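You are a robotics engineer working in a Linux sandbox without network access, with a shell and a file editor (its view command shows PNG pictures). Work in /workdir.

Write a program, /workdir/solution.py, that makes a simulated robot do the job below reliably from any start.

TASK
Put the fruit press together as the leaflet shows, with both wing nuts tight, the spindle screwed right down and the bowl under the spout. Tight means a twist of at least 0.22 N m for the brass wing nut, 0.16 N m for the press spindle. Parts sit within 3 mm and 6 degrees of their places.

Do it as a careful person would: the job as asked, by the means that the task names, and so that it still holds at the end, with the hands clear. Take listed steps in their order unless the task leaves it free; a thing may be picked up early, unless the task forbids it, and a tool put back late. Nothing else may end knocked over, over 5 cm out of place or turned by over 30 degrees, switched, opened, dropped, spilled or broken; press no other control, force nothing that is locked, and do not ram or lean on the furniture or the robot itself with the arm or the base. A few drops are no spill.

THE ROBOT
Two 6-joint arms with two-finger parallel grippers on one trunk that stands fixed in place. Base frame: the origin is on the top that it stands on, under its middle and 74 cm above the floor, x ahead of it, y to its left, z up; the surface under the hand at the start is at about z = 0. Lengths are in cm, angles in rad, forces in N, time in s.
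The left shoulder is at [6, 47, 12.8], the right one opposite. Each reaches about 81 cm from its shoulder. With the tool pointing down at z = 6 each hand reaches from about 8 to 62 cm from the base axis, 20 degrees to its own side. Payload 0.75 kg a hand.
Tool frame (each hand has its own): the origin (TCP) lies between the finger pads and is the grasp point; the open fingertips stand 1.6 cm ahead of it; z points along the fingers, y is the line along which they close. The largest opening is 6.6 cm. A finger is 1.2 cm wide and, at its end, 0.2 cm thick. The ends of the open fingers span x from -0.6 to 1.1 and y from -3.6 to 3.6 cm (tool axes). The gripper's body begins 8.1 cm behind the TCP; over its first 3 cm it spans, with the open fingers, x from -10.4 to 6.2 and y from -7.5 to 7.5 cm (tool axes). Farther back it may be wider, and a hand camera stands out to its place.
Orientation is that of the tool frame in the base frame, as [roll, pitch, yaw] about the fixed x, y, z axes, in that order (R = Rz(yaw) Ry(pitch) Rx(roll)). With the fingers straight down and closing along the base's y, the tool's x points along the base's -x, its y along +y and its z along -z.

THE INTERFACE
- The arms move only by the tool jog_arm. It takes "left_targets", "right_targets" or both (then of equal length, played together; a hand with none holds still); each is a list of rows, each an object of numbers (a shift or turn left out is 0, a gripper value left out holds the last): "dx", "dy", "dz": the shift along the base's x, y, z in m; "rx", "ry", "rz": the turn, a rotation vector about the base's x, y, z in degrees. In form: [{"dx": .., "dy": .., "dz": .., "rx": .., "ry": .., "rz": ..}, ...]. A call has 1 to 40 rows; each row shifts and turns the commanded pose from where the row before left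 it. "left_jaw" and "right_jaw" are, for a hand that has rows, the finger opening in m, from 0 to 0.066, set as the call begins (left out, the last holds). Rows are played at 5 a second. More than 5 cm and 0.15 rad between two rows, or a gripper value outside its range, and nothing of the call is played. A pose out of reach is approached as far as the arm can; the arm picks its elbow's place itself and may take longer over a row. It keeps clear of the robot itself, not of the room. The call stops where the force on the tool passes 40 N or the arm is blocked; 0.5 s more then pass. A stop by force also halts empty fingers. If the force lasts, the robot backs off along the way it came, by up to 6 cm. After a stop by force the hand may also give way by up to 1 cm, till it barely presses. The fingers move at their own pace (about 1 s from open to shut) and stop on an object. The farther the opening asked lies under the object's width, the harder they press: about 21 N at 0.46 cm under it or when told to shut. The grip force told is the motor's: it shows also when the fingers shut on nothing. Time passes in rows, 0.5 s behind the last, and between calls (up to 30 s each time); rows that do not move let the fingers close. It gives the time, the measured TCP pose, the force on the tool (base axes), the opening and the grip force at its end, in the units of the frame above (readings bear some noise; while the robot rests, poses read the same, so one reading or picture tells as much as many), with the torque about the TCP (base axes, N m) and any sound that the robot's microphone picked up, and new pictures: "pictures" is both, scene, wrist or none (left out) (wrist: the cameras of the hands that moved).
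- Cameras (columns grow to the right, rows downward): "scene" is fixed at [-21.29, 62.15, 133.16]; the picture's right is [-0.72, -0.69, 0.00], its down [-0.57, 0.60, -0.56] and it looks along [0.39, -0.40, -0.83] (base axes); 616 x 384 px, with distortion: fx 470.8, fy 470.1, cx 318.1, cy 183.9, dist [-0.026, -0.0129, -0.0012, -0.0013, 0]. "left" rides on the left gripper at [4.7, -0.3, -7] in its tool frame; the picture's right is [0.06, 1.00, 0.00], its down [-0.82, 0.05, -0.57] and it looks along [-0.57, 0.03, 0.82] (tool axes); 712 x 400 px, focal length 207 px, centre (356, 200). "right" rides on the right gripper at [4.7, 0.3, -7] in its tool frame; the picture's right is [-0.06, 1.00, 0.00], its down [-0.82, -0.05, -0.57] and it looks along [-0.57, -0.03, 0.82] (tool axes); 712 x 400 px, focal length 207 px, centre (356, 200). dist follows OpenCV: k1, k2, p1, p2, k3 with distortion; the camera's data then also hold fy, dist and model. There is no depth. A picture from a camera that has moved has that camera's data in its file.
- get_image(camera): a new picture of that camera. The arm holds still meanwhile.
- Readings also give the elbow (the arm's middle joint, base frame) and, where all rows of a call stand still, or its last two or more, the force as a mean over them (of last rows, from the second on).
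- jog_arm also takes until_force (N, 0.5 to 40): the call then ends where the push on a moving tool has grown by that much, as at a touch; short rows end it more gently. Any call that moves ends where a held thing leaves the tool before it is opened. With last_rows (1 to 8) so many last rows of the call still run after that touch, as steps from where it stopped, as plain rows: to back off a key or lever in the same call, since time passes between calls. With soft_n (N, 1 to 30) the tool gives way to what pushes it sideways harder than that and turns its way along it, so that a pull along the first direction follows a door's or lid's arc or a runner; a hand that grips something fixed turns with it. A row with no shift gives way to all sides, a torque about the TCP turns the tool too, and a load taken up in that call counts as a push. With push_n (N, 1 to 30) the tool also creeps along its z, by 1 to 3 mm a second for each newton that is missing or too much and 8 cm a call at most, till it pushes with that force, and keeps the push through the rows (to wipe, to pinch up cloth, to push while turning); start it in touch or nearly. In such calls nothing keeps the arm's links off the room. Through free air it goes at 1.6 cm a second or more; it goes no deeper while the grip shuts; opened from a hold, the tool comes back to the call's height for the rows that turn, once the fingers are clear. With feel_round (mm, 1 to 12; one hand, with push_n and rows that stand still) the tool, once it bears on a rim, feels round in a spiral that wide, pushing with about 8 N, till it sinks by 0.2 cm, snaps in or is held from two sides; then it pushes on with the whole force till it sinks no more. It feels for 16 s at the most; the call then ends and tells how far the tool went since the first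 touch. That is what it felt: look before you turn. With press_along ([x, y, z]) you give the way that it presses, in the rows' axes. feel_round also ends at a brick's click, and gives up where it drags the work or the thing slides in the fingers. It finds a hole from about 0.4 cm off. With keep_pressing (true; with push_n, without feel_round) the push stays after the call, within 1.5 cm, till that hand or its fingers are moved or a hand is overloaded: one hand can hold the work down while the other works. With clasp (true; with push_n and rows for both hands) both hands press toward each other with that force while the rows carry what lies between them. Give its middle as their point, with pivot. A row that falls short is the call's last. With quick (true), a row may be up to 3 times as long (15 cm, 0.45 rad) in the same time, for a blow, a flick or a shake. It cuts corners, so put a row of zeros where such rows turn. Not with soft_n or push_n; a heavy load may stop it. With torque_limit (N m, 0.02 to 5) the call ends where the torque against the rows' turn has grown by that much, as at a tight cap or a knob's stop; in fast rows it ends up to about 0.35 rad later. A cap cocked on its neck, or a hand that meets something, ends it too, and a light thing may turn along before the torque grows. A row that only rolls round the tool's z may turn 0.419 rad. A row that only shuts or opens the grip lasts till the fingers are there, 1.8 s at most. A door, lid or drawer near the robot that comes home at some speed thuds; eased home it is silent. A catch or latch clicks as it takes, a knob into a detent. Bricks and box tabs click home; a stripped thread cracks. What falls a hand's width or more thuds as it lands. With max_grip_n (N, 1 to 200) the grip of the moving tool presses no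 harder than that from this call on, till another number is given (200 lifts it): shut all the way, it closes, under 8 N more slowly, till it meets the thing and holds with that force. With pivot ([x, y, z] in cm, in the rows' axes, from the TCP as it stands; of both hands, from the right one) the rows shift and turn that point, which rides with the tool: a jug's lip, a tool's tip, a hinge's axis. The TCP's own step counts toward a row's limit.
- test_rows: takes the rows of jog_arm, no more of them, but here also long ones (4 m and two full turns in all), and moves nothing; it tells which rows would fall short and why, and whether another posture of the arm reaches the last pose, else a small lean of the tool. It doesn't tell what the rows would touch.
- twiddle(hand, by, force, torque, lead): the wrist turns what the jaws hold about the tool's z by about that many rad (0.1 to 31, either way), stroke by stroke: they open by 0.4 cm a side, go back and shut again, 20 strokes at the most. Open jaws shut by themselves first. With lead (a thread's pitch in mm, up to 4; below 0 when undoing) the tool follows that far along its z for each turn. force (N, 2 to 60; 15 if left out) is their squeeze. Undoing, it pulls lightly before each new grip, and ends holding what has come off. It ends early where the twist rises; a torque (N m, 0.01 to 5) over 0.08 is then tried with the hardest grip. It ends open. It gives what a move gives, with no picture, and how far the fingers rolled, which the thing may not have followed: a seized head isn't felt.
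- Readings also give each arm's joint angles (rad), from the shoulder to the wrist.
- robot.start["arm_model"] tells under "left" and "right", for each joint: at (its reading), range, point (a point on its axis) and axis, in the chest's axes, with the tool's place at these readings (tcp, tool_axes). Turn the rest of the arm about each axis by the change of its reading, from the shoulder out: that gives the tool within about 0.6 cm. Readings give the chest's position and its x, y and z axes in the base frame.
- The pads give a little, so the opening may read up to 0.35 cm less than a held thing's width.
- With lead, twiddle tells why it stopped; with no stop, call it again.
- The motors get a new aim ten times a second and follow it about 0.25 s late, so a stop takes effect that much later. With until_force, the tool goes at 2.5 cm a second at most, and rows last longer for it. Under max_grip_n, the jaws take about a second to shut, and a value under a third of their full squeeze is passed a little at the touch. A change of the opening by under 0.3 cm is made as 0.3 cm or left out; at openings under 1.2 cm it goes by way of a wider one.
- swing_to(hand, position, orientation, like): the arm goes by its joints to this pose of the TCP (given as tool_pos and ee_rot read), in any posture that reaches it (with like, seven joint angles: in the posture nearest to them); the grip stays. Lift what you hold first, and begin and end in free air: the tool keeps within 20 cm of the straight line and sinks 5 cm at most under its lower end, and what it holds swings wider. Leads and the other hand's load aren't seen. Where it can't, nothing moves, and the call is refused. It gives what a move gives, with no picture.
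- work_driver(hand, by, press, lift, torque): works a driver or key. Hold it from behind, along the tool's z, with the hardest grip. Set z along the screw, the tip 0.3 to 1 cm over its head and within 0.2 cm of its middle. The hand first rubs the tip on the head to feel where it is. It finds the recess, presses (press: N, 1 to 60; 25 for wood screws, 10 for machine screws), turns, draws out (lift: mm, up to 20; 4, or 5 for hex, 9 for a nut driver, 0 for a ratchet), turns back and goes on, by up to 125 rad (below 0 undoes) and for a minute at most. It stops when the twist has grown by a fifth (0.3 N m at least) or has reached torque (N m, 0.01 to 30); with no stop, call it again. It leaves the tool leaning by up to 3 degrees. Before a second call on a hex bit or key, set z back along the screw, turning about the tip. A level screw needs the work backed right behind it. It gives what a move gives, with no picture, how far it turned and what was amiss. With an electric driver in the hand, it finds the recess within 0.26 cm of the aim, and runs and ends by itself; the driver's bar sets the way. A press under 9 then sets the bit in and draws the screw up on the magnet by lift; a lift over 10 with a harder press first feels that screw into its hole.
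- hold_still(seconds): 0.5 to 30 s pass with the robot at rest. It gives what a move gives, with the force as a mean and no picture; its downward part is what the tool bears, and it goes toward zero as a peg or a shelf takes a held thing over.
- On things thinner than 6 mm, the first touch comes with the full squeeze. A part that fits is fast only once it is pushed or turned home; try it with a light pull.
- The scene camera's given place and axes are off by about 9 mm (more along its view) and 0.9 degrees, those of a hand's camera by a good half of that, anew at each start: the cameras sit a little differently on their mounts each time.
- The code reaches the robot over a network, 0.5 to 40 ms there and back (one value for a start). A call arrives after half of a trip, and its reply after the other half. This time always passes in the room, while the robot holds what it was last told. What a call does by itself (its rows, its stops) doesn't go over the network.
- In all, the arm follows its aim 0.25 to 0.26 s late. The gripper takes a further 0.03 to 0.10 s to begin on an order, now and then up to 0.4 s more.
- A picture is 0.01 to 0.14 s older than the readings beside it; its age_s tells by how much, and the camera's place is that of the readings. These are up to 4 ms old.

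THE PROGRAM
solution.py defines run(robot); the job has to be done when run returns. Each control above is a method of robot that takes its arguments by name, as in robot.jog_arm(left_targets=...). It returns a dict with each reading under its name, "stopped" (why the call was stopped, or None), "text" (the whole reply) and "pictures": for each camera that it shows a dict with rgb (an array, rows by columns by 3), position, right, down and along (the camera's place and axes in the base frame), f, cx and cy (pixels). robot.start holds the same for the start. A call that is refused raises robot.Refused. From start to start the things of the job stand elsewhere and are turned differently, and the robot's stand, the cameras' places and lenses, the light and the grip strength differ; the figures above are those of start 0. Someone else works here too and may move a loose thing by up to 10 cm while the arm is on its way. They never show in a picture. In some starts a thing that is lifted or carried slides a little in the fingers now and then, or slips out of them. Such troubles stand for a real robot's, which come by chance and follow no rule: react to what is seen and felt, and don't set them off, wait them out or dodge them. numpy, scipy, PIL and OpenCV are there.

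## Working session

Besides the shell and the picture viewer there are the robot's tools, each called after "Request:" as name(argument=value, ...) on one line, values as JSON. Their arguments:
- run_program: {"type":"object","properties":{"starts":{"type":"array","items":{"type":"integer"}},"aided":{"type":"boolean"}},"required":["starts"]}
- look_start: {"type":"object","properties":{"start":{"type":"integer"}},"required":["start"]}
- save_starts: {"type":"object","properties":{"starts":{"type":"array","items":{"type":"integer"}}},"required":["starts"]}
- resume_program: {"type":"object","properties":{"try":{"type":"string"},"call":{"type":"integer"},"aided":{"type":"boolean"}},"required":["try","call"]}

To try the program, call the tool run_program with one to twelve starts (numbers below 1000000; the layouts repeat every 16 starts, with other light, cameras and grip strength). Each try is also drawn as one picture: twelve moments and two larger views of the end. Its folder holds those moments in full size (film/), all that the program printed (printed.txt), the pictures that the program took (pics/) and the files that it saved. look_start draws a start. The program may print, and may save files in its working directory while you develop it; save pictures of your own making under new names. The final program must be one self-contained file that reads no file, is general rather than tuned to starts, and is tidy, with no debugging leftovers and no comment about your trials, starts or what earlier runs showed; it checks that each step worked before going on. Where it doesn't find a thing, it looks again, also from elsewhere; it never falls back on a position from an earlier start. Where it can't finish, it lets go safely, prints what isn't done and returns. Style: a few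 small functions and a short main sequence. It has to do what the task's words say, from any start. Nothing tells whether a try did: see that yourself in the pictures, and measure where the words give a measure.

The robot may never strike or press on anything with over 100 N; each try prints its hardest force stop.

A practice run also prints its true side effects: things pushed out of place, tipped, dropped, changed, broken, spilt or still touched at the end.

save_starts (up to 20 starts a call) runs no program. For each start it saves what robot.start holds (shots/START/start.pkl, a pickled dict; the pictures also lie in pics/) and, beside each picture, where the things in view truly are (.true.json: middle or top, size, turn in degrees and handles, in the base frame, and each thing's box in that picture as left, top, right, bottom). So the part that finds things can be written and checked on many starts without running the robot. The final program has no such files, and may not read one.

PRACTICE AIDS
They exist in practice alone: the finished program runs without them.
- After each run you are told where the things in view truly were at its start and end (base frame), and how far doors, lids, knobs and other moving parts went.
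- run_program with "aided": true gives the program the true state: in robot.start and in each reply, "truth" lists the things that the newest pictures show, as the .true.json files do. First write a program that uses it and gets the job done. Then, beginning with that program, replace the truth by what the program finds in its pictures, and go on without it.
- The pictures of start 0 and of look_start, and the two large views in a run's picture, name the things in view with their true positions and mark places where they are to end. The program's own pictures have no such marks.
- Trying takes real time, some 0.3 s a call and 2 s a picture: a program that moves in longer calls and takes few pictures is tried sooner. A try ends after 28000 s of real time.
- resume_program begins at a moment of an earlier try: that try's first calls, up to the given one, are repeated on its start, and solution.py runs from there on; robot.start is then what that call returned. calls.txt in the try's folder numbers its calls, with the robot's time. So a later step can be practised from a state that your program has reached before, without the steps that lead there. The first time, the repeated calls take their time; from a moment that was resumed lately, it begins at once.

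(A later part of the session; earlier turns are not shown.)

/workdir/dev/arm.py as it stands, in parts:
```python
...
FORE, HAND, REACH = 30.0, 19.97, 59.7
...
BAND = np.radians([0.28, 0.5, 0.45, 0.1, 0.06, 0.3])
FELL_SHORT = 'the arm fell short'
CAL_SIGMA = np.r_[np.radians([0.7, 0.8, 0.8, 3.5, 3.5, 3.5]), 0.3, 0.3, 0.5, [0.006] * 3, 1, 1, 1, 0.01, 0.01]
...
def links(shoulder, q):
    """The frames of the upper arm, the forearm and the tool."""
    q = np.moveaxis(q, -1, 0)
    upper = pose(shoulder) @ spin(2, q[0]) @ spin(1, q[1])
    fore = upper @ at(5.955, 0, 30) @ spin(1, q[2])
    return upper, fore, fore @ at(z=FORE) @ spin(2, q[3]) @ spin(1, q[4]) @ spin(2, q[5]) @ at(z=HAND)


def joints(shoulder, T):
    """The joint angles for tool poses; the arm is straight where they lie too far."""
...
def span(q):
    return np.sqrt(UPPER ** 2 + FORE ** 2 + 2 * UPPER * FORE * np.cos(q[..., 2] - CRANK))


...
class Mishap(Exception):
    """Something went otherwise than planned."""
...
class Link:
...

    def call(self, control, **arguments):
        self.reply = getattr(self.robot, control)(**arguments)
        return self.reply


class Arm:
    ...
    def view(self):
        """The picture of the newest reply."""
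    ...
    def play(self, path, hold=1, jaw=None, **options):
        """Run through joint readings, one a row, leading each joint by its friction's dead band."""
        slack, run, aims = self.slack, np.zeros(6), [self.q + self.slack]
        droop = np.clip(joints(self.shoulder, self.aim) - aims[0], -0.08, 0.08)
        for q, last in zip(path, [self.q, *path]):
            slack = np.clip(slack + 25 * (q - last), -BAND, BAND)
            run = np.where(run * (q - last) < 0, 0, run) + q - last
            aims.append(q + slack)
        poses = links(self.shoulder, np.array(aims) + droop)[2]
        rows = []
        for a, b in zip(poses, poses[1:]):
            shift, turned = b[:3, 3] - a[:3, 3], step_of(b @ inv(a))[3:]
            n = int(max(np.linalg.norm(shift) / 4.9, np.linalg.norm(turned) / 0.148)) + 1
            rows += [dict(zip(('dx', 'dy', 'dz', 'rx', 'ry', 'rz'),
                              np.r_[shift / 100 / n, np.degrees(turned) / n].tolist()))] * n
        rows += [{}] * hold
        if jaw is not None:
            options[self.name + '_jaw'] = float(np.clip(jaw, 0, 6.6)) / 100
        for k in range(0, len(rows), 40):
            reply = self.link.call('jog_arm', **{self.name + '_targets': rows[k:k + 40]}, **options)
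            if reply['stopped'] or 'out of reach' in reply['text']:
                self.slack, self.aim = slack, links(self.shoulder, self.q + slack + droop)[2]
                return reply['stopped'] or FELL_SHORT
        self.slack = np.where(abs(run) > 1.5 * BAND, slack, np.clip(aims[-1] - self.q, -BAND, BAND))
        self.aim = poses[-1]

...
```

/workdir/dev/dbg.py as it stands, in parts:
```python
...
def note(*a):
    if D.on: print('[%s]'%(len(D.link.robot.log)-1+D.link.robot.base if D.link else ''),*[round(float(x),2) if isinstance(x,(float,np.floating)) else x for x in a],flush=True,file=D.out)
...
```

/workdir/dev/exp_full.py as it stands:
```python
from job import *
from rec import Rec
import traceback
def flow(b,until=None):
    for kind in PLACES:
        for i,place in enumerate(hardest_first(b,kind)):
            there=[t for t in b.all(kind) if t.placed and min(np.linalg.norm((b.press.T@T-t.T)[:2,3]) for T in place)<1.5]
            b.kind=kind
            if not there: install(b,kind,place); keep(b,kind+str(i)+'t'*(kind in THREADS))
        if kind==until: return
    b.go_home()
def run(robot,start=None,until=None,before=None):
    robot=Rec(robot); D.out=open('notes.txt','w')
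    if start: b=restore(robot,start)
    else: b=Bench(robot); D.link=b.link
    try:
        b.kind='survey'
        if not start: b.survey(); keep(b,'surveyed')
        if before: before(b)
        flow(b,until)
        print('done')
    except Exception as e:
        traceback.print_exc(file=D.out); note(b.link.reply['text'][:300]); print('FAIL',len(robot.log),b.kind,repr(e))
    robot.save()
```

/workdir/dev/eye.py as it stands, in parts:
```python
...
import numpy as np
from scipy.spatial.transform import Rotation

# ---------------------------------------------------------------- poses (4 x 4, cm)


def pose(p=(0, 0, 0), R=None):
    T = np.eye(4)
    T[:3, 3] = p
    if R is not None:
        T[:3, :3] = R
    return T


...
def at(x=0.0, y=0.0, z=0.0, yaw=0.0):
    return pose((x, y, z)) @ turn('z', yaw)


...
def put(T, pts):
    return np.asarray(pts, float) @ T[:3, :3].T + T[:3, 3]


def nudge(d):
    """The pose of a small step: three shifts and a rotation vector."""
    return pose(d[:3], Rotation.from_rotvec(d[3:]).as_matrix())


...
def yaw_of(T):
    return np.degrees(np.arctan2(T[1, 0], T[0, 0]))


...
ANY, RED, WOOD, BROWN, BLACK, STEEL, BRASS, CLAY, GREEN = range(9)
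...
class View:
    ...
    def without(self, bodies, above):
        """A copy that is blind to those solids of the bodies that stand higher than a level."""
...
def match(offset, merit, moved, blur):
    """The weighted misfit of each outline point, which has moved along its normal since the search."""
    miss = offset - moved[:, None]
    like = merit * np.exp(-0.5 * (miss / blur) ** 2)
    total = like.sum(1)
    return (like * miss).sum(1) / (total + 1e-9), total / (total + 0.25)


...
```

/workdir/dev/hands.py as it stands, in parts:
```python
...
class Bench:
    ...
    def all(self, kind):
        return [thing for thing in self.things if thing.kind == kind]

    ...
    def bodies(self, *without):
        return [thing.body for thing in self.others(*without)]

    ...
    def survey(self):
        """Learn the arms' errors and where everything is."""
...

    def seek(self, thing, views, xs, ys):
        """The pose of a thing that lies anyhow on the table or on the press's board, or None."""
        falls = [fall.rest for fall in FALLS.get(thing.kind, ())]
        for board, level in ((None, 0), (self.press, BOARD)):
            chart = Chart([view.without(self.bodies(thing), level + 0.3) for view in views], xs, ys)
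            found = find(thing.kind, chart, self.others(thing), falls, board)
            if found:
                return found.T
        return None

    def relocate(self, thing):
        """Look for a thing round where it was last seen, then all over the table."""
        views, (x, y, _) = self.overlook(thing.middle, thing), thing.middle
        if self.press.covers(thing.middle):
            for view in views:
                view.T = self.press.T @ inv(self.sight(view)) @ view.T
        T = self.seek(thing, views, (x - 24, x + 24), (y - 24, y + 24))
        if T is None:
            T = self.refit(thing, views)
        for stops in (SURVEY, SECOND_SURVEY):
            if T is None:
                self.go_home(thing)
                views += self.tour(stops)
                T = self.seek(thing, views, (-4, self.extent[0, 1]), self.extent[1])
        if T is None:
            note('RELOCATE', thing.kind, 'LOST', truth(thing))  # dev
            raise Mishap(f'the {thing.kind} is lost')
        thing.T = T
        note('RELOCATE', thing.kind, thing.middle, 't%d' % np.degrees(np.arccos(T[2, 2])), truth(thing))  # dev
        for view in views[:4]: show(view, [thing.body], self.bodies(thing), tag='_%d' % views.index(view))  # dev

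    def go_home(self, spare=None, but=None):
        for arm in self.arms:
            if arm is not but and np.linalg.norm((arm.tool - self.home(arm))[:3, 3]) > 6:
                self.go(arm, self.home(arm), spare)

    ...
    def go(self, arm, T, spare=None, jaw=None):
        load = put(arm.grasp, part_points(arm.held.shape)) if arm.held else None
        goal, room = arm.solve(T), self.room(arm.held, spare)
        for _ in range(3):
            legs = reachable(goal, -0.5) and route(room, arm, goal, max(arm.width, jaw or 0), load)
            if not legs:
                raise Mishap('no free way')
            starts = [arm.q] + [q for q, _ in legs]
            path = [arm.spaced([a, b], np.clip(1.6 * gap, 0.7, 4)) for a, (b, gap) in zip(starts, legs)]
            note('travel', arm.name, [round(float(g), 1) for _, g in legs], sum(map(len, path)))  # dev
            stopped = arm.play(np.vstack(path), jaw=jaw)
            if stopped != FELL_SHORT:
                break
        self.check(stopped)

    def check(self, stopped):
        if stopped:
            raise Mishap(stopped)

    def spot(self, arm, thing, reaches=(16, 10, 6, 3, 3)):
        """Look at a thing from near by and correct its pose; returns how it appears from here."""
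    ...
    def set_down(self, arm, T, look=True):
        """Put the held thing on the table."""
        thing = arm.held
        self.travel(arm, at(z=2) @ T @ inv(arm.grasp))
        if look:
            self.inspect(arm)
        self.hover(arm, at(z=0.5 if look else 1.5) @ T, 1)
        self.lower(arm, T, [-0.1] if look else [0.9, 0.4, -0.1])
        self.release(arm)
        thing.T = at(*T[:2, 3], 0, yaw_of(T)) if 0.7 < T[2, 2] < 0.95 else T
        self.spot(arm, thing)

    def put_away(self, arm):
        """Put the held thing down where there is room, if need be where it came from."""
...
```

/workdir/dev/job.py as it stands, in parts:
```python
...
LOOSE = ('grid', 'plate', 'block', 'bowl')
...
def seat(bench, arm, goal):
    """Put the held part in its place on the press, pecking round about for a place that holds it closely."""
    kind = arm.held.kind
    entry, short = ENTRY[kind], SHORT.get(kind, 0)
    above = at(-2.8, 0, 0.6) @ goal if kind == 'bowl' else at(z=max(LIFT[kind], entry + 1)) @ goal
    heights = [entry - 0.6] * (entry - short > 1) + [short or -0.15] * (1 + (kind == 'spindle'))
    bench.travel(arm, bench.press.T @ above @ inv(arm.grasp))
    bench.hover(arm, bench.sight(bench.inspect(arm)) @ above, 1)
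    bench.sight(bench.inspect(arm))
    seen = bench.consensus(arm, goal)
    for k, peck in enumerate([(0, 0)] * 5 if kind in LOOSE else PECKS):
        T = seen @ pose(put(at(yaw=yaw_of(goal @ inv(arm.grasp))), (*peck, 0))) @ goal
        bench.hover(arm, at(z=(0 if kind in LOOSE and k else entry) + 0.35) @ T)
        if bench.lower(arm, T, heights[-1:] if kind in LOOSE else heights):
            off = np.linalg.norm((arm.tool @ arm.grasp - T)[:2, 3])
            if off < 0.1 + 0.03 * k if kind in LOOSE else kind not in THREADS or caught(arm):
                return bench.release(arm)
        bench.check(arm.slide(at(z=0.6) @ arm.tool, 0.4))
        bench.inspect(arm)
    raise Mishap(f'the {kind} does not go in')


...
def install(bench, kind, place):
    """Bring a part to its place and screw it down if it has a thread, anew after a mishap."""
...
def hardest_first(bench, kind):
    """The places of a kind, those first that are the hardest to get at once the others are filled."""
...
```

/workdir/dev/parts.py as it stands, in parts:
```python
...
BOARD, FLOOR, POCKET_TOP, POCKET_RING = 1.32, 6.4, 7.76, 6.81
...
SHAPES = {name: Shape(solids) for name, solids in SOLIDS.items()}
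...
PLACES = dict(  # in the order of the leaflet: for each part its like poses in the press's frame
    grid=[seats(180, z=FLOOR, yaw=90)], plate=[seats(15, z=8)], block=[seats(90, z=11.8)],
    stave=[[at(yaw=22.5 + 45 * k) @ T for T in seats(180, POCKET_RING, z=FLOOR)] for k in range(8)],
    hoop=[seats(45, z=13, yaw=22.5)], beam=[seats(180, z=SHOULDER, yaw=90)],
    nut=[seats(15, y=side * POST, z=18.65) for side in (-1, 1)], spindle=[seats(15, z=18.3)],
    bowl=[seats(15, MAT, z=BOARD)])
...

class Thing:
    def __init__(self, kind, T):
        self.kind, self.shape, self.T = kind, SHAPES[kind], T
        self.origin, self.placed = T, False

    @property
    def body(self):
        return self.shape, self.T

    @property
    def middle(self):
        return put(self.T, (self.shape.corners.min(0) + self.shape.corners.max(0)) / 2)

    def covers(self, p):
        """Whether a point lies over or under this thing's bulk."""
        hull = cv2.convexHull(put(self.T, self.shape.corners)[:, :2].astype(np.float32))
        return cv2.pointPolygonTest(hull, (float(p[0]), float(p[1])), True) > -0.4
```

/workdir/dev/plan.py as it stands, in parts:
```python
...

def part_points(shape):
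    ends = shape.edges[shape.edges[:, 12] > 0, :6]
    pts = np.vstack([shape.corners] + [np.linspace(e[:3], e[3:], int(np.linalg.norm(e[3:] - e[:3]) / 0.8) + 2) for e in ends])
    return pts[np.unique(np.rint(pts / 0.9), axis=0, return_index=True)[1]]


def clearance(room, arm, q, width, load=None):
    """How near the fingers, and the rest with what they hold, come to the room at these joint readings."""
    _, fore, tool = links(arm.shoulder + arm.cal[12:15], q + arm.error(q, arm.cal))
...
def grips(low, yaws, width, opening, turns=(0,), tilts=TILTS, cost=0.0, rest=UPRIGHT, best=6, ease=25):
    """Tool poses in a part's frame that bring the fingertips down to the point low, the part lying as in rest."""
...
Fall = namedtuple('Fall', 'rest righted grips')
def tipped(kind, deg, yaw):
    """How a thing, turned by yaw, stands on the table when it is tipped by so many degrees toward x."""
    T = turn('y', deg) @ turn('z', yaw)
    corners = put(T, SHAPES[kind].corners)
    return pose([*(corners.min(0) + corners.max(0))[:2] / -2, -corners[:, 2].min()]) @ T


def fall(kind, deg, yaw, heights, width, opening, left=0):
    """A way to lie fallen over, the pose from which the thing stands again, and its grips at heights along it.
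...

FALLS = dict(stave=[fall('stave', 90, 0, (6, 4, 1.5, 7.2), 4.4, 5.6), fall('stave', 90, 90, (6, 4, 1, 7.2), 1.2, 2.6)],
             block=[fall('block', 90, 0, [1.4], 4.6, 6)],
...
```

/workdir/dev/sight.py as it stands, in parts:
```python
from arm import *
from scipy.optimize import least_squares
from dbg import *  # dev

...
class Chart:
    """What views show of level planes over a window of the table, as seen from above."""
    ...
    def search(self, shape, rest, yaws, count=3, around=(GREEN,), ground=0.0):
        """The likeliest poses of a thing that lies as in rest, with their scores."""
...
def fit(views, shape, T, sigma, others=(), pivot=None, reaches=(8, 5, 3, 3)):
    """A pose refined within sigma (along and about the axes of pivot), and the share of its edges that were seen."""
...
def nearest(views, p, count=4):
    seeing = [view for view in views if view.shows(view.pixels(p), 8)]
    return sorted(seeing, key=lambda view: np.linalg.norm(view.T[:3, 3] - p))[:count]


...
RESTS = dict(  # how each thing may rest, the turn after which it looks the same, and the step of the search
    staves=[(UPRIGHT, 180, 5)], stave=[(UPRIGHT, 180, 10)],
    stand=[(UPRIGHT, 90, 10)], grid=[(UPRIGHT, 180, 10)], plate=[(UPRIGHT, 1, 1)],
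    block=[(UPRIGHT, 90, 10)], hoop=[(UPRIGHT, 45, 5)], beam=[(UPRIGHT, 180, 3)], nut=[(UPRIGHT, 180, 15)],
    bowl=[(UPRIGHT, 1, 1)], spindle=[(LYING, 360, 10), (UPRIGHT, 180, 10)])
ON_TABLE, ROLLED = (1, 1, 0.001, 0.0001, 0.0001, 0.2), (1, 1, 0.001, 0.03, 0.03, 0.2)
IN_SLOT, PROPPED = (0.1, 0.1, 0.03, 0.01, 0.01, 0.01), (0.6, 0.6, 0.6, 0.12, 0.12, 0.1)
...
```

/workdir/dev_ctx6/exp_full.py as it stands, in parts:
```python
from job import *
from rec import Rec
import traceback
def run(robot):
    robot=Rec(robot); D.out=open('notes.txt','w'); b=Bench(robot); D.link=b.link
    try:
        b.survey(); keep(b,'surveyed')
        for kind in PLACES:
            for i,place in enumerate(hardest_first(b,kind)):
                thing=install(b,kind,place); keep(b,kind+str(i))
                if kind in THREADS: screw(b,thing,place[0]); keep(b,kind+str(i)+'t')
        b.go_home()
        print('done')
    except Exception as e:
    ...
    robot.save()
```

```bash
cd /workdir && cp -r dev dev_ctx8 2>/dev/null; cd dev && python - <<'E'
import re
def sub(f,a,b,n=1):
    s=open(f).read(); assert s.count(a)>=1,(f,a); open(f,'w').write(s.replace(a,b) if n==0 else s.replace(a,b,n))
# aim
sub('arm.py',"FELL_SHORT = ","DROOP = np.radians([0, -0.45, 0, 0, -1, 0])\nFELL_SHORT = ")
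sub('arm.py',"""        droop = np.clip(joints(self.shoulder, self.aim) - aims[0], -0.08, 0.08)
""","""        droop = DROOP + 0.85 * np.clip(joints(self.shoulder, self.aim) - aims[0] - DROOP, -0.06, 0.06)
""")
sub('arm.py',"links(self.shoulder, self.q + slack + droop)[2]","links(self.shoulder, self.q + slack + DROOP)[2]")
sub('hands.py',"""            if stopped != FELL_SHORT:
                break
        self.check(stopped)""","""            if stopped != FELL_SHORT:
                break
            if span(arm.q) > REACH:
                arm.play([arm.q + [0, -0.2, 0.4, 0, -0.2, 0]])
        self.check(stopped)""")
# loose parts
sub('job.py',"""    heights = [entry - 0.6] * (entry - short > 1) + [short or -0.15] * (1 + (kind == 'spindle'))
""","""    heights = [entry - 0.6] * (entry - short > 1) + [short or -0.15] * (1 + (kind == 'spindle'))
""")
sub('job.py',"heights[-1:] if kind in LOOSE else heights","(0.15, 0.06) if kind in LOOSE else heights")
# part_points moves to parts
s=open('plan.py').read()
m=re.search(r"def part_points\(shape\):.*?\n\n\n",s,re.S); open('plan.py','w').write(s.replace(m.group(0),''))
sub('parts.py',"class Thing:","""def part_points(shape):
    \"\"\"Points all over the edges of a shape.\"\"\"
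    ends = shape.edges[shape.edges[:, 12] > 0, :6].reshape(-1, 2, 3)
    pts = np.vstack([shape.corners] + [np.linspace(a, b, int(np.linalg.norm(b - a) / 0.8) + 2) for a, b in ends])
    return pts[np.unique(np.rint(pts / 0.9), axis=0, return_index=True)[1]]


class Thing:""")
s=open('sight.py').read()
m=re.search(r"def find\(kind.*?\n\n\n",s,re.S)
new='''def propped(thing, props):
    """The pose in which a thing, raised and leaned, would lie on the low props under it; None on even ground."""
    pts = put(thing.T, part_points(thing.shape))
    ground = np.zeros(len(pts))
    for corners in (put(prop.T, s['corners']) for prop in props for s in prop.shape.solids):
        if corners[:, 2].max() < 3.9:
            over = Delaunay(corners[:, :2]).find_simplex(pts[:, :2]) >= 0
            ground[over] = np.maximum(ground[over], corners[:, 2].max())
    if np.ptp(ground) < 0.3:
        return None
    plane = np.c_[np.ones(len(pts)), (pts - thing.middle)[:, :2]]
    z, a, b = linprog([1, 0, 0], -plane, pts[:, 2] - ground, bounds=[(None, None), (-0.4, 0.4), (-0.4, 0.4)]).x
    return pose(thing.middle) @ nudge(np.r_[0, 0, z, b, -a, 0]) @ pose(-thing.middle) @ thing.T


def find(kind, chart, known, falls=(), props=(), base=None):
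    """The best sighting of a thing that isn't among the known ones, or None.

    It is sought on the table or on a base. It may also lie as in one of falls, or partly on one of props."""
    best, merit = None, 0.1
    others = [thing.body for thing in known]
    level, stuff = LEVELS[base.kind] if base else (0.0, WOOD if kind == 'spindle' else GREEN)
    for rest, period, step in RESTS[kind] + [(rest, 360, min(10, RESTS[kind][0][2])) for rest in falls]:
        for score, T in chart.search(SHAPES[kind], at(z=level) @ rest, range(0, period, step), 6, (GREEN, stuff), level):
            guess = Thing(kind, T)
            under = [k for k in known if k.kind != 'stand' and k.covers(guess.middle)]
            if under != [base] * bool(base) or score < merit:
                continue
            views = nearest(chart.views, guess.middle)
            for T, play in ((T, ROLLED if kind == 'spindle' else ON_TABLE), (propped(guess, props), PROPPED)):
                T, support = (T, 0) if T is None else fit(views, guess.shape, T, play, others)
                if props and support > .3: note('  cand', kind, T[2, :3], score, support, T[:3, 3])  # dev
                if support > 0.36 and score * support ** 2 > merit:
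                    best, merit = Thing(kind, T), score * support ** 2
    return best


'''
open('sight.py','w').write(s.replace(m.group(0),new))
sub('sight.py',"from scipy.optimize import least_squares\n","from scipy.optimize import least_squares, linprog\nfrom scipy.spatial import Delaunay\n")
sub('sight.py',"ON_TABLE, ROLLED =","LEVELS = dict(press=(BOARD, BROWN), rack=(2.2, WOOD))\nON_TABLE, ROLLED =")
s=open('hands.py').read()
m=re.search(r"    def seek\(self.*?return None\n\n",s,re.S)
new='''    def seek(self, thing, views, xs, ys):
        """The pose of a thing that lies anyhow on the table, the press's board or the rack, or None."""
        falls, others = [fall.rest for fall in FALLS.get(thing.kind, ())], self.others(thing)
        for base in (None, self.press, *self.all('rack')):
            level = LEVELS[base.kind][0] if base else 0
            chart = Chart([view.without(self.bodies(thing), level + 0.3) for view in views], xs, ys)
            found = find(thing.kind, chart, others, falls, others, base)
            if found:
                return found.T
        return None

'''
open('hands.py','w').write(s.replace(m.group(0),new))
sub('hands.py',"""        thing.T = at(*T[:2, 3], 0, yaw_of(T)) if 0.7 < T[2, 2] < 0.95 else T
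        self.spot(arm, thing)
""","""        thing.T = T
        if 0.05 < abs(T[2, 2]) < 0.95:
            self.relocate(thing)
        else:
            self.spot(arm, thing)
""")
sub('hands.py','''"""Put the held thing on the table."""''','''"""Put the held thing on the table. One that is let go leaning has to be found anew."""''')
sub('plan.py','''FALLS = dict(stave=''','''def rolled(deg, left, lows, width, opening):
    """A way for the beam to lie rolled over, the pose from which it rolls back, and its grips at the points lows."""
    rest = tipped('beam', deg, 90)
    found = [grips(low, (90, 270), width, opening, rest=rest, tilts=(0, 12, 24)) for low in lows]
    return Fall(rest, tipped('beam', left, 90), sum(found, []))


FALLS = dict(beam=[rolled(90, 45, [(-0.43, y, 1.6) for y in (-2.6, 2.6)], 1.35, 2.6),
                   rolled(180, 125, [(0, 0, 1.1)], 3, 3.9)],
             stave=''')
E
cat > main.py <<'E'
from job import *


def withdraw(bench):
    """Leave the hands empty and clear of the work."""
    for arm in bench.arms:
        try:
            if arm.held and arm.holds:
                bench.put_away(arm)
        except Mishap as mishap:
            print(f'The {arm.name} hand could not put its part away: {mishap}.')
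    try:
        bench.go_home()
    except Mishap as mishap:
        print(f'The hands could not go home: {mishap}.')


def run(robot):
    bench, left = Bench(robot), list(PLACES)
    try:
        bench.survey()
        for kind in PLACES:
            for place in hardest_first(bench, kind):
                install(bench, kind, place)
            left.remove(kind)
    except Mishap as mishap:
        print(f'Stopped: {mishap}. Not done: {", ".join(left)}.')
    withdraw(bench)
E
cat > build.py <<'E'
"""joins the modules into one file: build.py OUT"""
import re,sys
HEAD=open('/workdir/dev/head.txt').read()
body=[]
for m in 'eye parts arm sight plan hands job main'.split():
    L=[l for l in open(f'/workdir/dev/{m}.py').read().split('\n') if not l.endswith('# dev') and not re.match(r'(from \S+ )?import ',l)]
    body.append('\n'.join(L).strip('\n'))
text=HEAD+'\n'+'\n\n\n'.join(body)+'\n'
text=re.sub(r'\n\n\n(# -{20})',r'\n\n\1',text)
text=re.sub(r'\n\n(# -{20})',r'\n\n\n\1',text).replace('import Rotation\n\n\n#','import Rotation\n\n#')
open(sys.argv[1],'w').write(text)
compile(text,'x','exec'); print(len(text.split('\n')),'lines; long:',sum(len(l)>120 for l in text.split('\n')))
E
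cat > head.txt <<'E'
"""Puts the fruit press together.

The hand cameras survey the table. Models of the parts are fitted to the edges in their pictures, which also gives
the errors of the arms' readings. Each part is then taken, lined up by sight and put in its place in the order of the
leaflet, and looked at again. The wing nuts and the spindle are turned by the open fingers, as by a fork, till their
twist stops the wrist. Lengths are in cm.
"""
import copy
import itertools
from collections import namedtuple

import cv2
import numpy as np
from scipy.optimize import least_squares, linprog
from scipy.sparse.csgraph import dijkstra
from scipy.spatial import Delaunay
from scipy.spatial.transform import Rotation
E
python build.py /tmp/sol.py; cd /tmp && python -c "
import time; t=time.time(); import sol; print(time.time()-t)
import numpy as np
for f in sol.FALLS['beam']: print(np.round(f.rest,2), np.round(sol.put(f.rest,sol.SHAPES['beam'].corners).min(0),2), np.round(sol.put(f.rest,sol.SHAPES['beam'].corners).max(0),2))
"; grep -n "note(\|show(\|keep(\|truth" /tmp/sol.py
```

```text
1691 lines; long: 11
0.5470902919769287
[[ 0.  -0.   1.  -1.1]
 [ 1.   0.   0.   0. ]
 [-0.   1.   0.   1.5]
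 [ 0.   0.   0.   1. ]] [ -1.11 -13.5    0.  ] [ 1.11 13.5   3.  ]
[[-0.    1.    0.   -0.  ]
 [ 1.    0.    0.    0.  ]
 [-0.    0.   -1.    2.21]
 [ 0.    0.    0.    1.  ]] [ -1.5 -13.5   0. ] [ 1.5  13.5   2.21]
```

```bash
cd /workdir/dev && python - <<'E'
def sub(f,a,b):
    s=open(f).read(); assert s.count(a)==1,(f,a); open(f,'w').write(s.replace(a,b))
sub('arm.py','''    def call(self, control, **arguments):
        self.reply = getattr(self.robot, control)(**arguments)
        return self.reply''','''    def jog(self, **arguments):
        try:
            self.reply = self.robot.jog_arm(**arguments)
        except self.robot.Refused as refusal:
            raise Mishap(f'a move was refused: {refusal}') from refusal
        return self.reply''')
sub('arm.py',"self.link.call('jog_arm', **{","self.link.jog(**{")
E
cd ../runs; grep -A6 "^\[536\]" 037_start11/notes.txt | cut -c1-160; grep -A4 "DROP beam" 037_start13/notes.txt 037_start15/notes.txt | cut -c1-190; grep -E "KEPT (hoop0|spindle_in0)" 037_start1[1235]/notes.txt
cat > /workdir/dev/exp.py <<'E'
import exp_full
from job import *
def run(robot):
    def before(b):
        beam=b.all('beam')[0]; b.relocate(beam)
    exp_full.run(robot,'/workdir/runs/037_start11/hoop0.pkl','beam',before)
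E
```

```text
[536] !! '' stopped in row 7 (left hand): the held thing left the tool; the commanded pose is now the measured one []
[536] MISHAP stopped in row 7 (left hand): the held thing left the tool; the commanded pose is now the measured one T [ 15.6 -10.6   1.1] y-72 t179 f-0.2
[538] travel left [2.7] 7
[540] travel left [3.1] 16
[541] travel right [3.1] 14
[543] travel right [2.1] 8
[545] press 0.6 [-0.1 -0.2  0.1  0.  -0.  -0. ]
[545] press 0.6 [ 0.3  0.5 -0.7  0.1  0.5  0. ]
037_start13/notes.txt:[594] DROP beam [ 31.28 -11.62  22.48]
037_start13/notes.txt-[594] MISHAP dropped for practice T [ 31.9 -13.3   1.5] y-16 t90 f0.0
037_start13/notes.txt-[596] travel right [3.1] 13
037_start13/notes.txt-[597] travel left [3.1] 15
037_start13/notes.txt-[599] travel left [3.1] 15
--
037_start15/notes.txt:[423] DROP beam [ 47.63 -37.97  15.51]
037_start15/notes.txt-[423] MISHAP dropped for practice T [ 47.6 -45.    1.5] y-100 t90 f0.0
037_start15/notes.txt-[425] travel right [3.1] 10
037_start15/notes.txt-[427] travel right [3.1] 8
037_start15/notes.txt-[429] travel right [3.1] 9
037_start11/notes.txt:[499] KEPT hoop0
037_start12/notes.txt:[484] KEPT hoop0
037_start12/notes.txt:[1143] KEPT spindle_in0
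037_start13/notes.txt:[574] KEPT hoop0
037_start15/notes.txt:[407] KEPT hoop0
```

```bash
cat > /workdir/dev/exp.py <<'E'
import exp_full
from job import *
def run(robot):
    def before(b):
        beam=b.all('beam')[0]; beam.T=at(15,-8,12); b.relocate(beam)
    exp_full.run(robot,'/workdir/runs/037_start11/hoop0.pkl','beam',before)
E
```

```text
(no output)
```

Request:
resume_program(try="037_start11", call=537, aided=true)

```text
start 11: the program ran to its end; ended at 1187 s after 118 calls; force stops 0; side effects: none; picture: runs/038_start11/film.png
truly, at the start (base frame, cm): press stave middle [33.3, 35.3, 4.6], turned -87.0 degrees; press stave middle [33.5, 31.3, 4.6], turned -87.0 degrees; press stave middle [33.7, 27.3, 4.6], turned -87.0 degrees; press stave middle [33.9, 23.3, 4.6], turned -87.0 degrees; press stave middle [39.9, 35.6, 4.6], turned -87.0 degrees; press stave middle [40.1, 31.6, 4.6], turned -87.0 degrees; press stave middle [40.3, 27.6, 4.6], turned -87.0 degrees; press stave middle [40.5, 23.6, 4.6], turned -87.0 degrees; press hoop middle [42.8, 53.8, 0.9], turned -172.0 degrees; drain grid middle [8.7, 21.8, 0.8], turned -171.0 degrees; pressing plate middle [33.0, -16.1, 1.9], turned -144.0 degrees; packing block middle [39.7, -32.3, 1.2], turned -95.0 degrees; cross beam middle [45.9, -25.8, 1.1], turned -89.0 degrees; cider bowl middle [13.9, -20.7, 1.7], turned -84.0 degrees; brass wing nut middle [21.6, -28.1, 1.1], turned -15.0 degrees; brass wing nut middle [17.5, -37.5, 1.1], turned -132.0 degrees
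truly, at the end (base frame, cm): press stave middle [29.8, 7.6, 10.4], turned 157.0 degrees; press stave middle [42.3, 7.6, 10.4], turned -158.0 degrees; press stave middle [38.6, 11.3, 10.4], turned -113.0 degrees; press stave middle [29.7, 2.4, 10.4], turned -158.0 degrees; press stave middle [38.6, -1.2, 10.4], turned -67.0 degrees; press stave middle [42.3, 2.3, 10.4], turned 158.0 degrees; press stave middle [33.4, -1.3, 10.4], turned -112.0 degrees; press stave middle [33.6, 11.0, 10.4], turned 112.0 degrees; press hoop middle [36.1, 4.8, 13.9], turned -157.0 degrees; pressing plate middle [35.9, 5.0, 9.9], turned -100.0 degrees; packing block middle [35.9, 5.0, 13.0], turned 0.0 degrees; cross beam middle [36.0, 5.0, 17.6], turned 90.0 degrees; cider bowl middle [11.5, -21.6, 1.7], turned -68.0 degrees; brass wing nut middle [21.6, -28.1, 1.1], turned -15.0 degrees; brass wing nut middle [17.5, -37.5, 1.1], turned -132.0 degrees; press spindle middle [35.3, -52.4, 1.1], turned -45.0 degrees
done
```

```bash
cd /workdir/runs; grep -vE "travel|press 0" 038_start11/notes.txt | cut -c1-170
```

```text
[506]   cand beam [-0.  0.  1.] 0.51 0.33 [ 15.1  -11.15   0.  ]
[506]   cand beam [-0.  0.  1.] 0.42 0.3 [14.4 -9.   0. ]
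[506]   cand beam [-0.01  0.05  1.  ] 0.33 0.37 [ 17.05 -16.8    1.12]
[506]   cand beam [-0. -0. -1.] 0.69 0.58 [ 15.27 -10.96   2.21]
[506]   cand beam [ 0.  0. -1.] 0.56 0.49 [ 15.88 -12.87   2.21]
[506]   cand beam [-0. -0. -1.] 0.55 0.45 [14.44 -8.31  2.21]
[506]   cand beam [ 0. -0. -1.] 0.51 0.46 [ 17.11 -16.74   2.21]
[506]   cand beam [-0.01 -0.07 -1.  ] 0.51 0.47 [ 17.05 -16.58   2.48]
[506]   cand beam [-0. -0. -1.] 0.49 0.41 [13.46 -5.2   2.21]
[506]   cand beam [-0. -0. -1.] 0.42 0.35 [12.67 -2.7   2.21]
[506] RELOCATE beam [ 15.27 -10.96   1.11] t179 
[506] PLAN beam 4.06 right 3 tilt 0 [ 27.89 -30.     2.45] up-0.6 False
[508] spot beam 0.68 [-1.   1.3  0.8 -0.  -0.   0.2]
[510] spot beam 0.67 [-0.3 -0.1  0.9 -0.1 -0.   0. ]
[515] at grasp [ 0.   0.2 -2.   0.1 -0.1 -0.1] [ 0.2 -0.6  0.3]
[517] width 2.96
[519] held [0.74 0.71 0.71 0.64] [-0.2  0.   0.4 -0.2 -0.2 -0.1] hang -1.6 t179
[522] held [0.68 0.65 0.26 0.58] [-0.   0.  -0.  -0.  -0.   0.1] hang -0.8 t128
[524] hover [-0.1 -0.5 -1.3  0.1 -0.3  0.2] T [ -8.3 -34.3   2.3] y91 t127 f0.4
[525] lower -0.1 [-0.7 -0.2 -0.4 -0.2  0.1  0. ] [-3.2 -0.7 -2. ] T [ -8.3 -34.3   1.9] y91 t127 f0.0
[531]   cand beam [ 0.  1. -0.] 0.47 0.64 [ 29.79 -29.84   1.5 ]
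[531]   cand beam [0. 1. 0.] 0.32 0.47 [ 28.5  -33.18   1.5 ]
[531]   cand beam [0. 1. 0.] 0.31 0.4 [ 28.55 -36.71   1.5 ]
[531]   cand beam [-0.  1.  0.] 0.31 0.49 [ 28.41 -27.33   1.5 ]
[531]   cand beam [0. 1. 0.] 0.28 0.37 [ 28.6  -39.06   1.5 ]
[531]   cand beam [-0.    1.    0.04] 0.28 0.38 [ 28.61 -39.64   1.56]
[531]   cand beam [-0.  1.  0.] 0.28 0.47 [ 28.38 -24.94   1.5 ]
[531] RELOCATE beam [ 28.69 -29.86   1.5 ] t90 T [ 29.3 -29.4   1.5] y91 t90 f0.0
[531] PLAN beam 4.06 right 1.35 tilt 0 [ 32.62 -27.66   1.06] up0.7 False
[533] spot beam 0.61 [-0.3 -0.1  0.5 -0.1 -0.1  0. ]
[535] spot beam 0.6 [-0.2 -0.8  1.5  0.2 -0.1  0. ]
[539] at grasp [ 0.1 -0.  -0.9  0.1 -0.2  0.1] [0.  0.4 1.1]
[541] width 1.36
[542] !! '' stopped in row 10 (right hand): the held thing left the tool; the commanded pose is now the measured one []
[542] MISHAP stopped in row 10 (right hand): the held thing left the tool; the commanded pose is now the measured one T [ 28.9 -29.7   1.5] y90 t90 f0.0
[548]   cand beam [ 0.  1. -0.] 0.57 0.65 [ 29.4  -30.19   1.5 ]
[548]   cand beam [0. 1. 0.] 0.36 0.48 [ 28.06 -33.48   1.5 ]
[548]   cand beam [0. 1. 0.] 0.36 0.42 [ 28.06 -36.7    1.5 ]
[548]   cand beam [0. 1. 0.] 0.35 0.52 [ 28.05 -28.32   1.5 ]
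[548]   cand beam [-0.  1.  0.] 0.32 0.37 [ 28.07 -39.84   1.5 ]
[548]   cand beam [-0.01  1.    0.03] 0.32 0.38 [ 28.06 -39.83   1.59]
[548]   cand beam [0. 1. 0.] 0.31 0.48 [ 28.05 -24.73   1.5 ]
[548]   cand beam [ 0. -0. -1.] 0.59 0.35 [ 29.55 -30.15   2.21]
[548]   cand beam [ 0. -0. -1.] 0.5 0.31 [ 29.53 -32.99   2.21]
[548] RELOCATE beam [ 28.3  -30.19   1.5 ] t90 T [ 28.9 -29.7   1.5] y90 t90 f0.0
[548] PLAN beam 4.06 right 1.35 tilt 0 [ 32.62 -27.66   1.06] up0.7 False
[550] spot beam 0.6 [-0.2 -0.3  0.6 -0.1 -0.1  0. ]
[552] spot beam 0.61 [-0.2 -0.2  0.7 -0.3 -0.1 -0.1]
[555] at grasp [-0.6  0.7  0.3  0.3  0.1 -0.4] [-0.7  0.6  1.7]
[557] width 1.36
[559] held [0.72 0.69 0.69 0.62] [ 0.4  0.1  0.   0.1 -0.4 -0.1] hang -1.9 t91
[561] held [0.66 0.62 0.21 0.56] [ 0.  -0.   0.1 -0.  -0.   0. ] hang -1.0 t46
[563] hover [ 1.   0.  -0.4  0.1  0.2  0.2] T [ -2.2 -31.4   2.3] y-30 t45 f0.3
[564] lower -0.1 [ 1.2  1.6  0.8  0.2 -0.2 -0. ] [ 0.3 -0.5  1.6] T [ -2.2 -31.3   1.8] y-30 t45 f0.0
[570]   cand beam [ 0. -0.  1.] 0.69 0.6 [ 32.59 -27.8    0.  ]
[570]   cand beam [-0. -0.  1.] 0.35 0.42 [ 30.68 -26.68   0.  ]
[570]   cand beam [ 0. -0.  1.] 0.34 0.44 [ 34.4  -28.91   0.  ]
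[570]   cand beam [-0. -0.  1.] 0.28 0.35 [ 27.33 -24.66   0.  ]
[570]   cand beam [ 0. -0.  1.] 0.25 0.36 [ 37.31 -30.67   0.  ]
[570]   cand beam [-0.  0. -1.] 0.58 0.58 [ 32.52 -28.03   2.21]
[570]   cand beam [ 0.  0. -1.] 0.48 0.49 [ 35.34 -29.75   2.21]
[570]   cand beam [-0.  0. -1.] 0.47 0.5 [ 30.44 -26.78   2.21]
[570]   cand beam [-0.  0. -1.] 0.38 0.43 [ 27.17 -24.81   2.21]
[570]   cand beam [ 0. -0. -1.] 0.36 0.48 [ 37.52 -31.07   2.21]
[570]   cand beam [-0.  0. -1.] 0.29 0.37 [ 24.27 -23.07   2.21]
[570] RELOCATE beam [ 32.59 -27.8    1.11] t0 T [ 33.2 -27.2   1.1] y-30 t0 f0.0
[570] PLAN beam 5.24 right 3 tilt 32 [ 0.    0.   16.51] up1.0 True
[572] spot beam 0.6 [-0.2 -0.2 -0.4  0.3  0.6  0. ]
[574] spot beam 0.62 [-0.   0.3 -0.5  0.2  0.6  0.1]
[578] at grasp [ 0.6  0.4 -1.   0.1 -0.1  0.2] [0.8 1.  1.2]
[580] width 2.98
[582] held [0.57 0.55 0.54 0.48] [ 0.1  0.1  0.2  0.4 -0.1  0.2] hang -1.0 t1
[584] held [0.54 0.5  0.5  0.43] [-0.  -0.   0.  -0.   0.1  0. ] hang -0.9 t1
[587] hover [-7.4  5.2 -0.  -0.3 -0.1  0.7] T [-1.   0.5 21.2] y91 t1 f19.9
[588] held [0.51 0.5  0.49 0.42] [ 0.  -0.  -0.  -0.   0.2 -0.2] hang -0.8 t1
[593] hover [-0.9  1.  -0.5  0.4  0.1 -0. ] T [-0.3  0.1 20.9] y90 t0 f19.7
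[594] lower 2.25 [-1.3 -1.6 27.1  0.2 -0.2 -0.1] [4.7 7.  0.4] T [-0.3 -0.2 20.4] y90 t0 f19.3
[595] held [0.54 0.51 0.51 0.44] [ 0.1  0.   0.1 -0.1  0.4  0. ] hang -0.8 t0
[595] depth [0.   0.04] [3.5 5.9 0.4]
[599] hover [-1.1 -1.1 -3.5 -0.7 -0.   0.2] T [-0.3 -0.1 20.9] y90 t1 f19.7
[600] held [0.52 0.48 0.48 0.41] [ 0.  0.  0. -0. -0.  0.] hang -0.8 t1
[604] hover [-0.2 -0.7  0.  -0.7 -0.   0.1] T [-0.2  0.  20.9] y90 t1 f19.7
[605] lower 2.25 [ 1.2  0.7 20.2  0.  -0.2 -0.3] [4.9 5.3 1.2] T [-0.1  0.1 19.7] y89 t3 f17.8
[606] held [0.51 0.48 0.49 0.4 ] [ 0.1 -0.   0.3 -0.5  3.6  0.2] hang -0.8 t3
[606] depth [0.   1.46] [4.1 5.9 0.2]
[608] held [0.5  0.47 0.47 0.4 ] [ 0.   0.  -0.  -0.1 -0.1 -0.4] hang -0.8 t4
[608] depth [0.29 1.78] [-2.4 -2.8 -4.1]
[609] lower 1.4 [ 1.2 -1.1 11.  -0.2  0.1 -0.1] [ 5.5  5.7 -1.9] T [ 0.  -0.1 18.8] y90 t1 f17.6
[610] held [0.49 0.45 0.46 0.38] [ 0.  -0.  -0.   0.1 -0.  -0. ] hang -0.8 t1
[611] lower 0.6 [ 0.5 -1.2  7.8  0.1 -0.2  0.2] [ 6.4  6.1 -1.4] T [-0.1 -0.1 18.4] y90 t1 f17.3
[612] held [0.49 0.46 0.46 0.39] [ 0.1  0.  -0.1 -0.1 -0.1 -0. ] hang -0.8 t1
[613] lower -0.1 [ 1.2 -0.   3.1  0.5 -0.3 -0.1] [ 3.3  1.4 -0.4] T [ 0.  0. 18.] y90 t1 f16.7
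[614] held [0.5  0.47 0.46 0.4 ] [ 0.1  0.  -0.  -0.  -0.  -0. ] hang -0.8 t1
[617] measure beam 0.59 [ 0.12  0.1  16.48] -89.77 0.81 T [ 0.   0.  17.6] y90 t0 f16.5
[617] KEPT beam0
```

```bash
cd /workdir/runs/038_start11; ls; head -c 900 calls.txt; echo; tail -n 3 calls.txt | cut -c1-600; ls pics | wc -l; ls pics | head -5; du -sh .
```

```text
beam0.pkl
calls.txt
film
film.png
log.pkl
notes.txt
o
pics
printed.txt
solution.py
1 2.7 s jog_arm
2 6.4 s jog_arm
3 7.7 s jog_arm
4 10.1 s jog_arm
5 12.6 s jog_arm
6 15.4 s jog_arm
7 17.9 s jog_arm
8 20.7 s jog_arm
9 23.0 s jog_arm
10 26.6 s jog_arm
11 27.9 s jog_arm
12 30.2 s jog_arm
13 32.7 s jog_arm
14 35.5 s jog_arm
15 38.0 s jog_arm
16 40.8 s jog_arm
17 43.1 s jog_arm
18 46.6 s jog_arm
19 69.7 s jog_arm
20 70.4 s jog_arm
21 73.0 s jog_arm
22 73.7 s jog_arm
23 78.0 s jog_arm
24 78.7 s jog_arm
25 81.1 s jog_arm
26 81.8 s jog_arm
27 86.0 s jog_arm
28 90.6 s jog_arm
29 91.3 s jog_arm
30 96.4 s jog_arm
31 102.3 s jog_arm
32 103.1 s jog_arm
33 105.6 s jog_arm
34 106.3 s jog_arm
35 108.3 s jog_arm
36 109.4 s jog_arm
37 110.5 s jog_arm
38 111.4 s jog_arm
39 113.3 s jog_arm
40 114.0 s jog_arm
41 121.4 s jog_arm
42 122.1 s jog_arm
43 123.5 s jog_arm
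44 124.6 s jog_arm
45 125.3 s jog_arm
46 126.7 s jog_arm
47 127.8 s jog_arm
48 128.9 s jog_arm
49 131.4 s jog_arm
50 133.2 s 
653 1183.9 s jog_arm
654 1185.8 s jog_arm
655 1186.5 s jog_arm
64
593_left.json
593_left.png
596_right.json
596_right.png
599_right.json
23M	.
```

```bash
cd /workdir; printf 'from exp_full import run\n' > dev/exp.py
```

```text
(no output)
```

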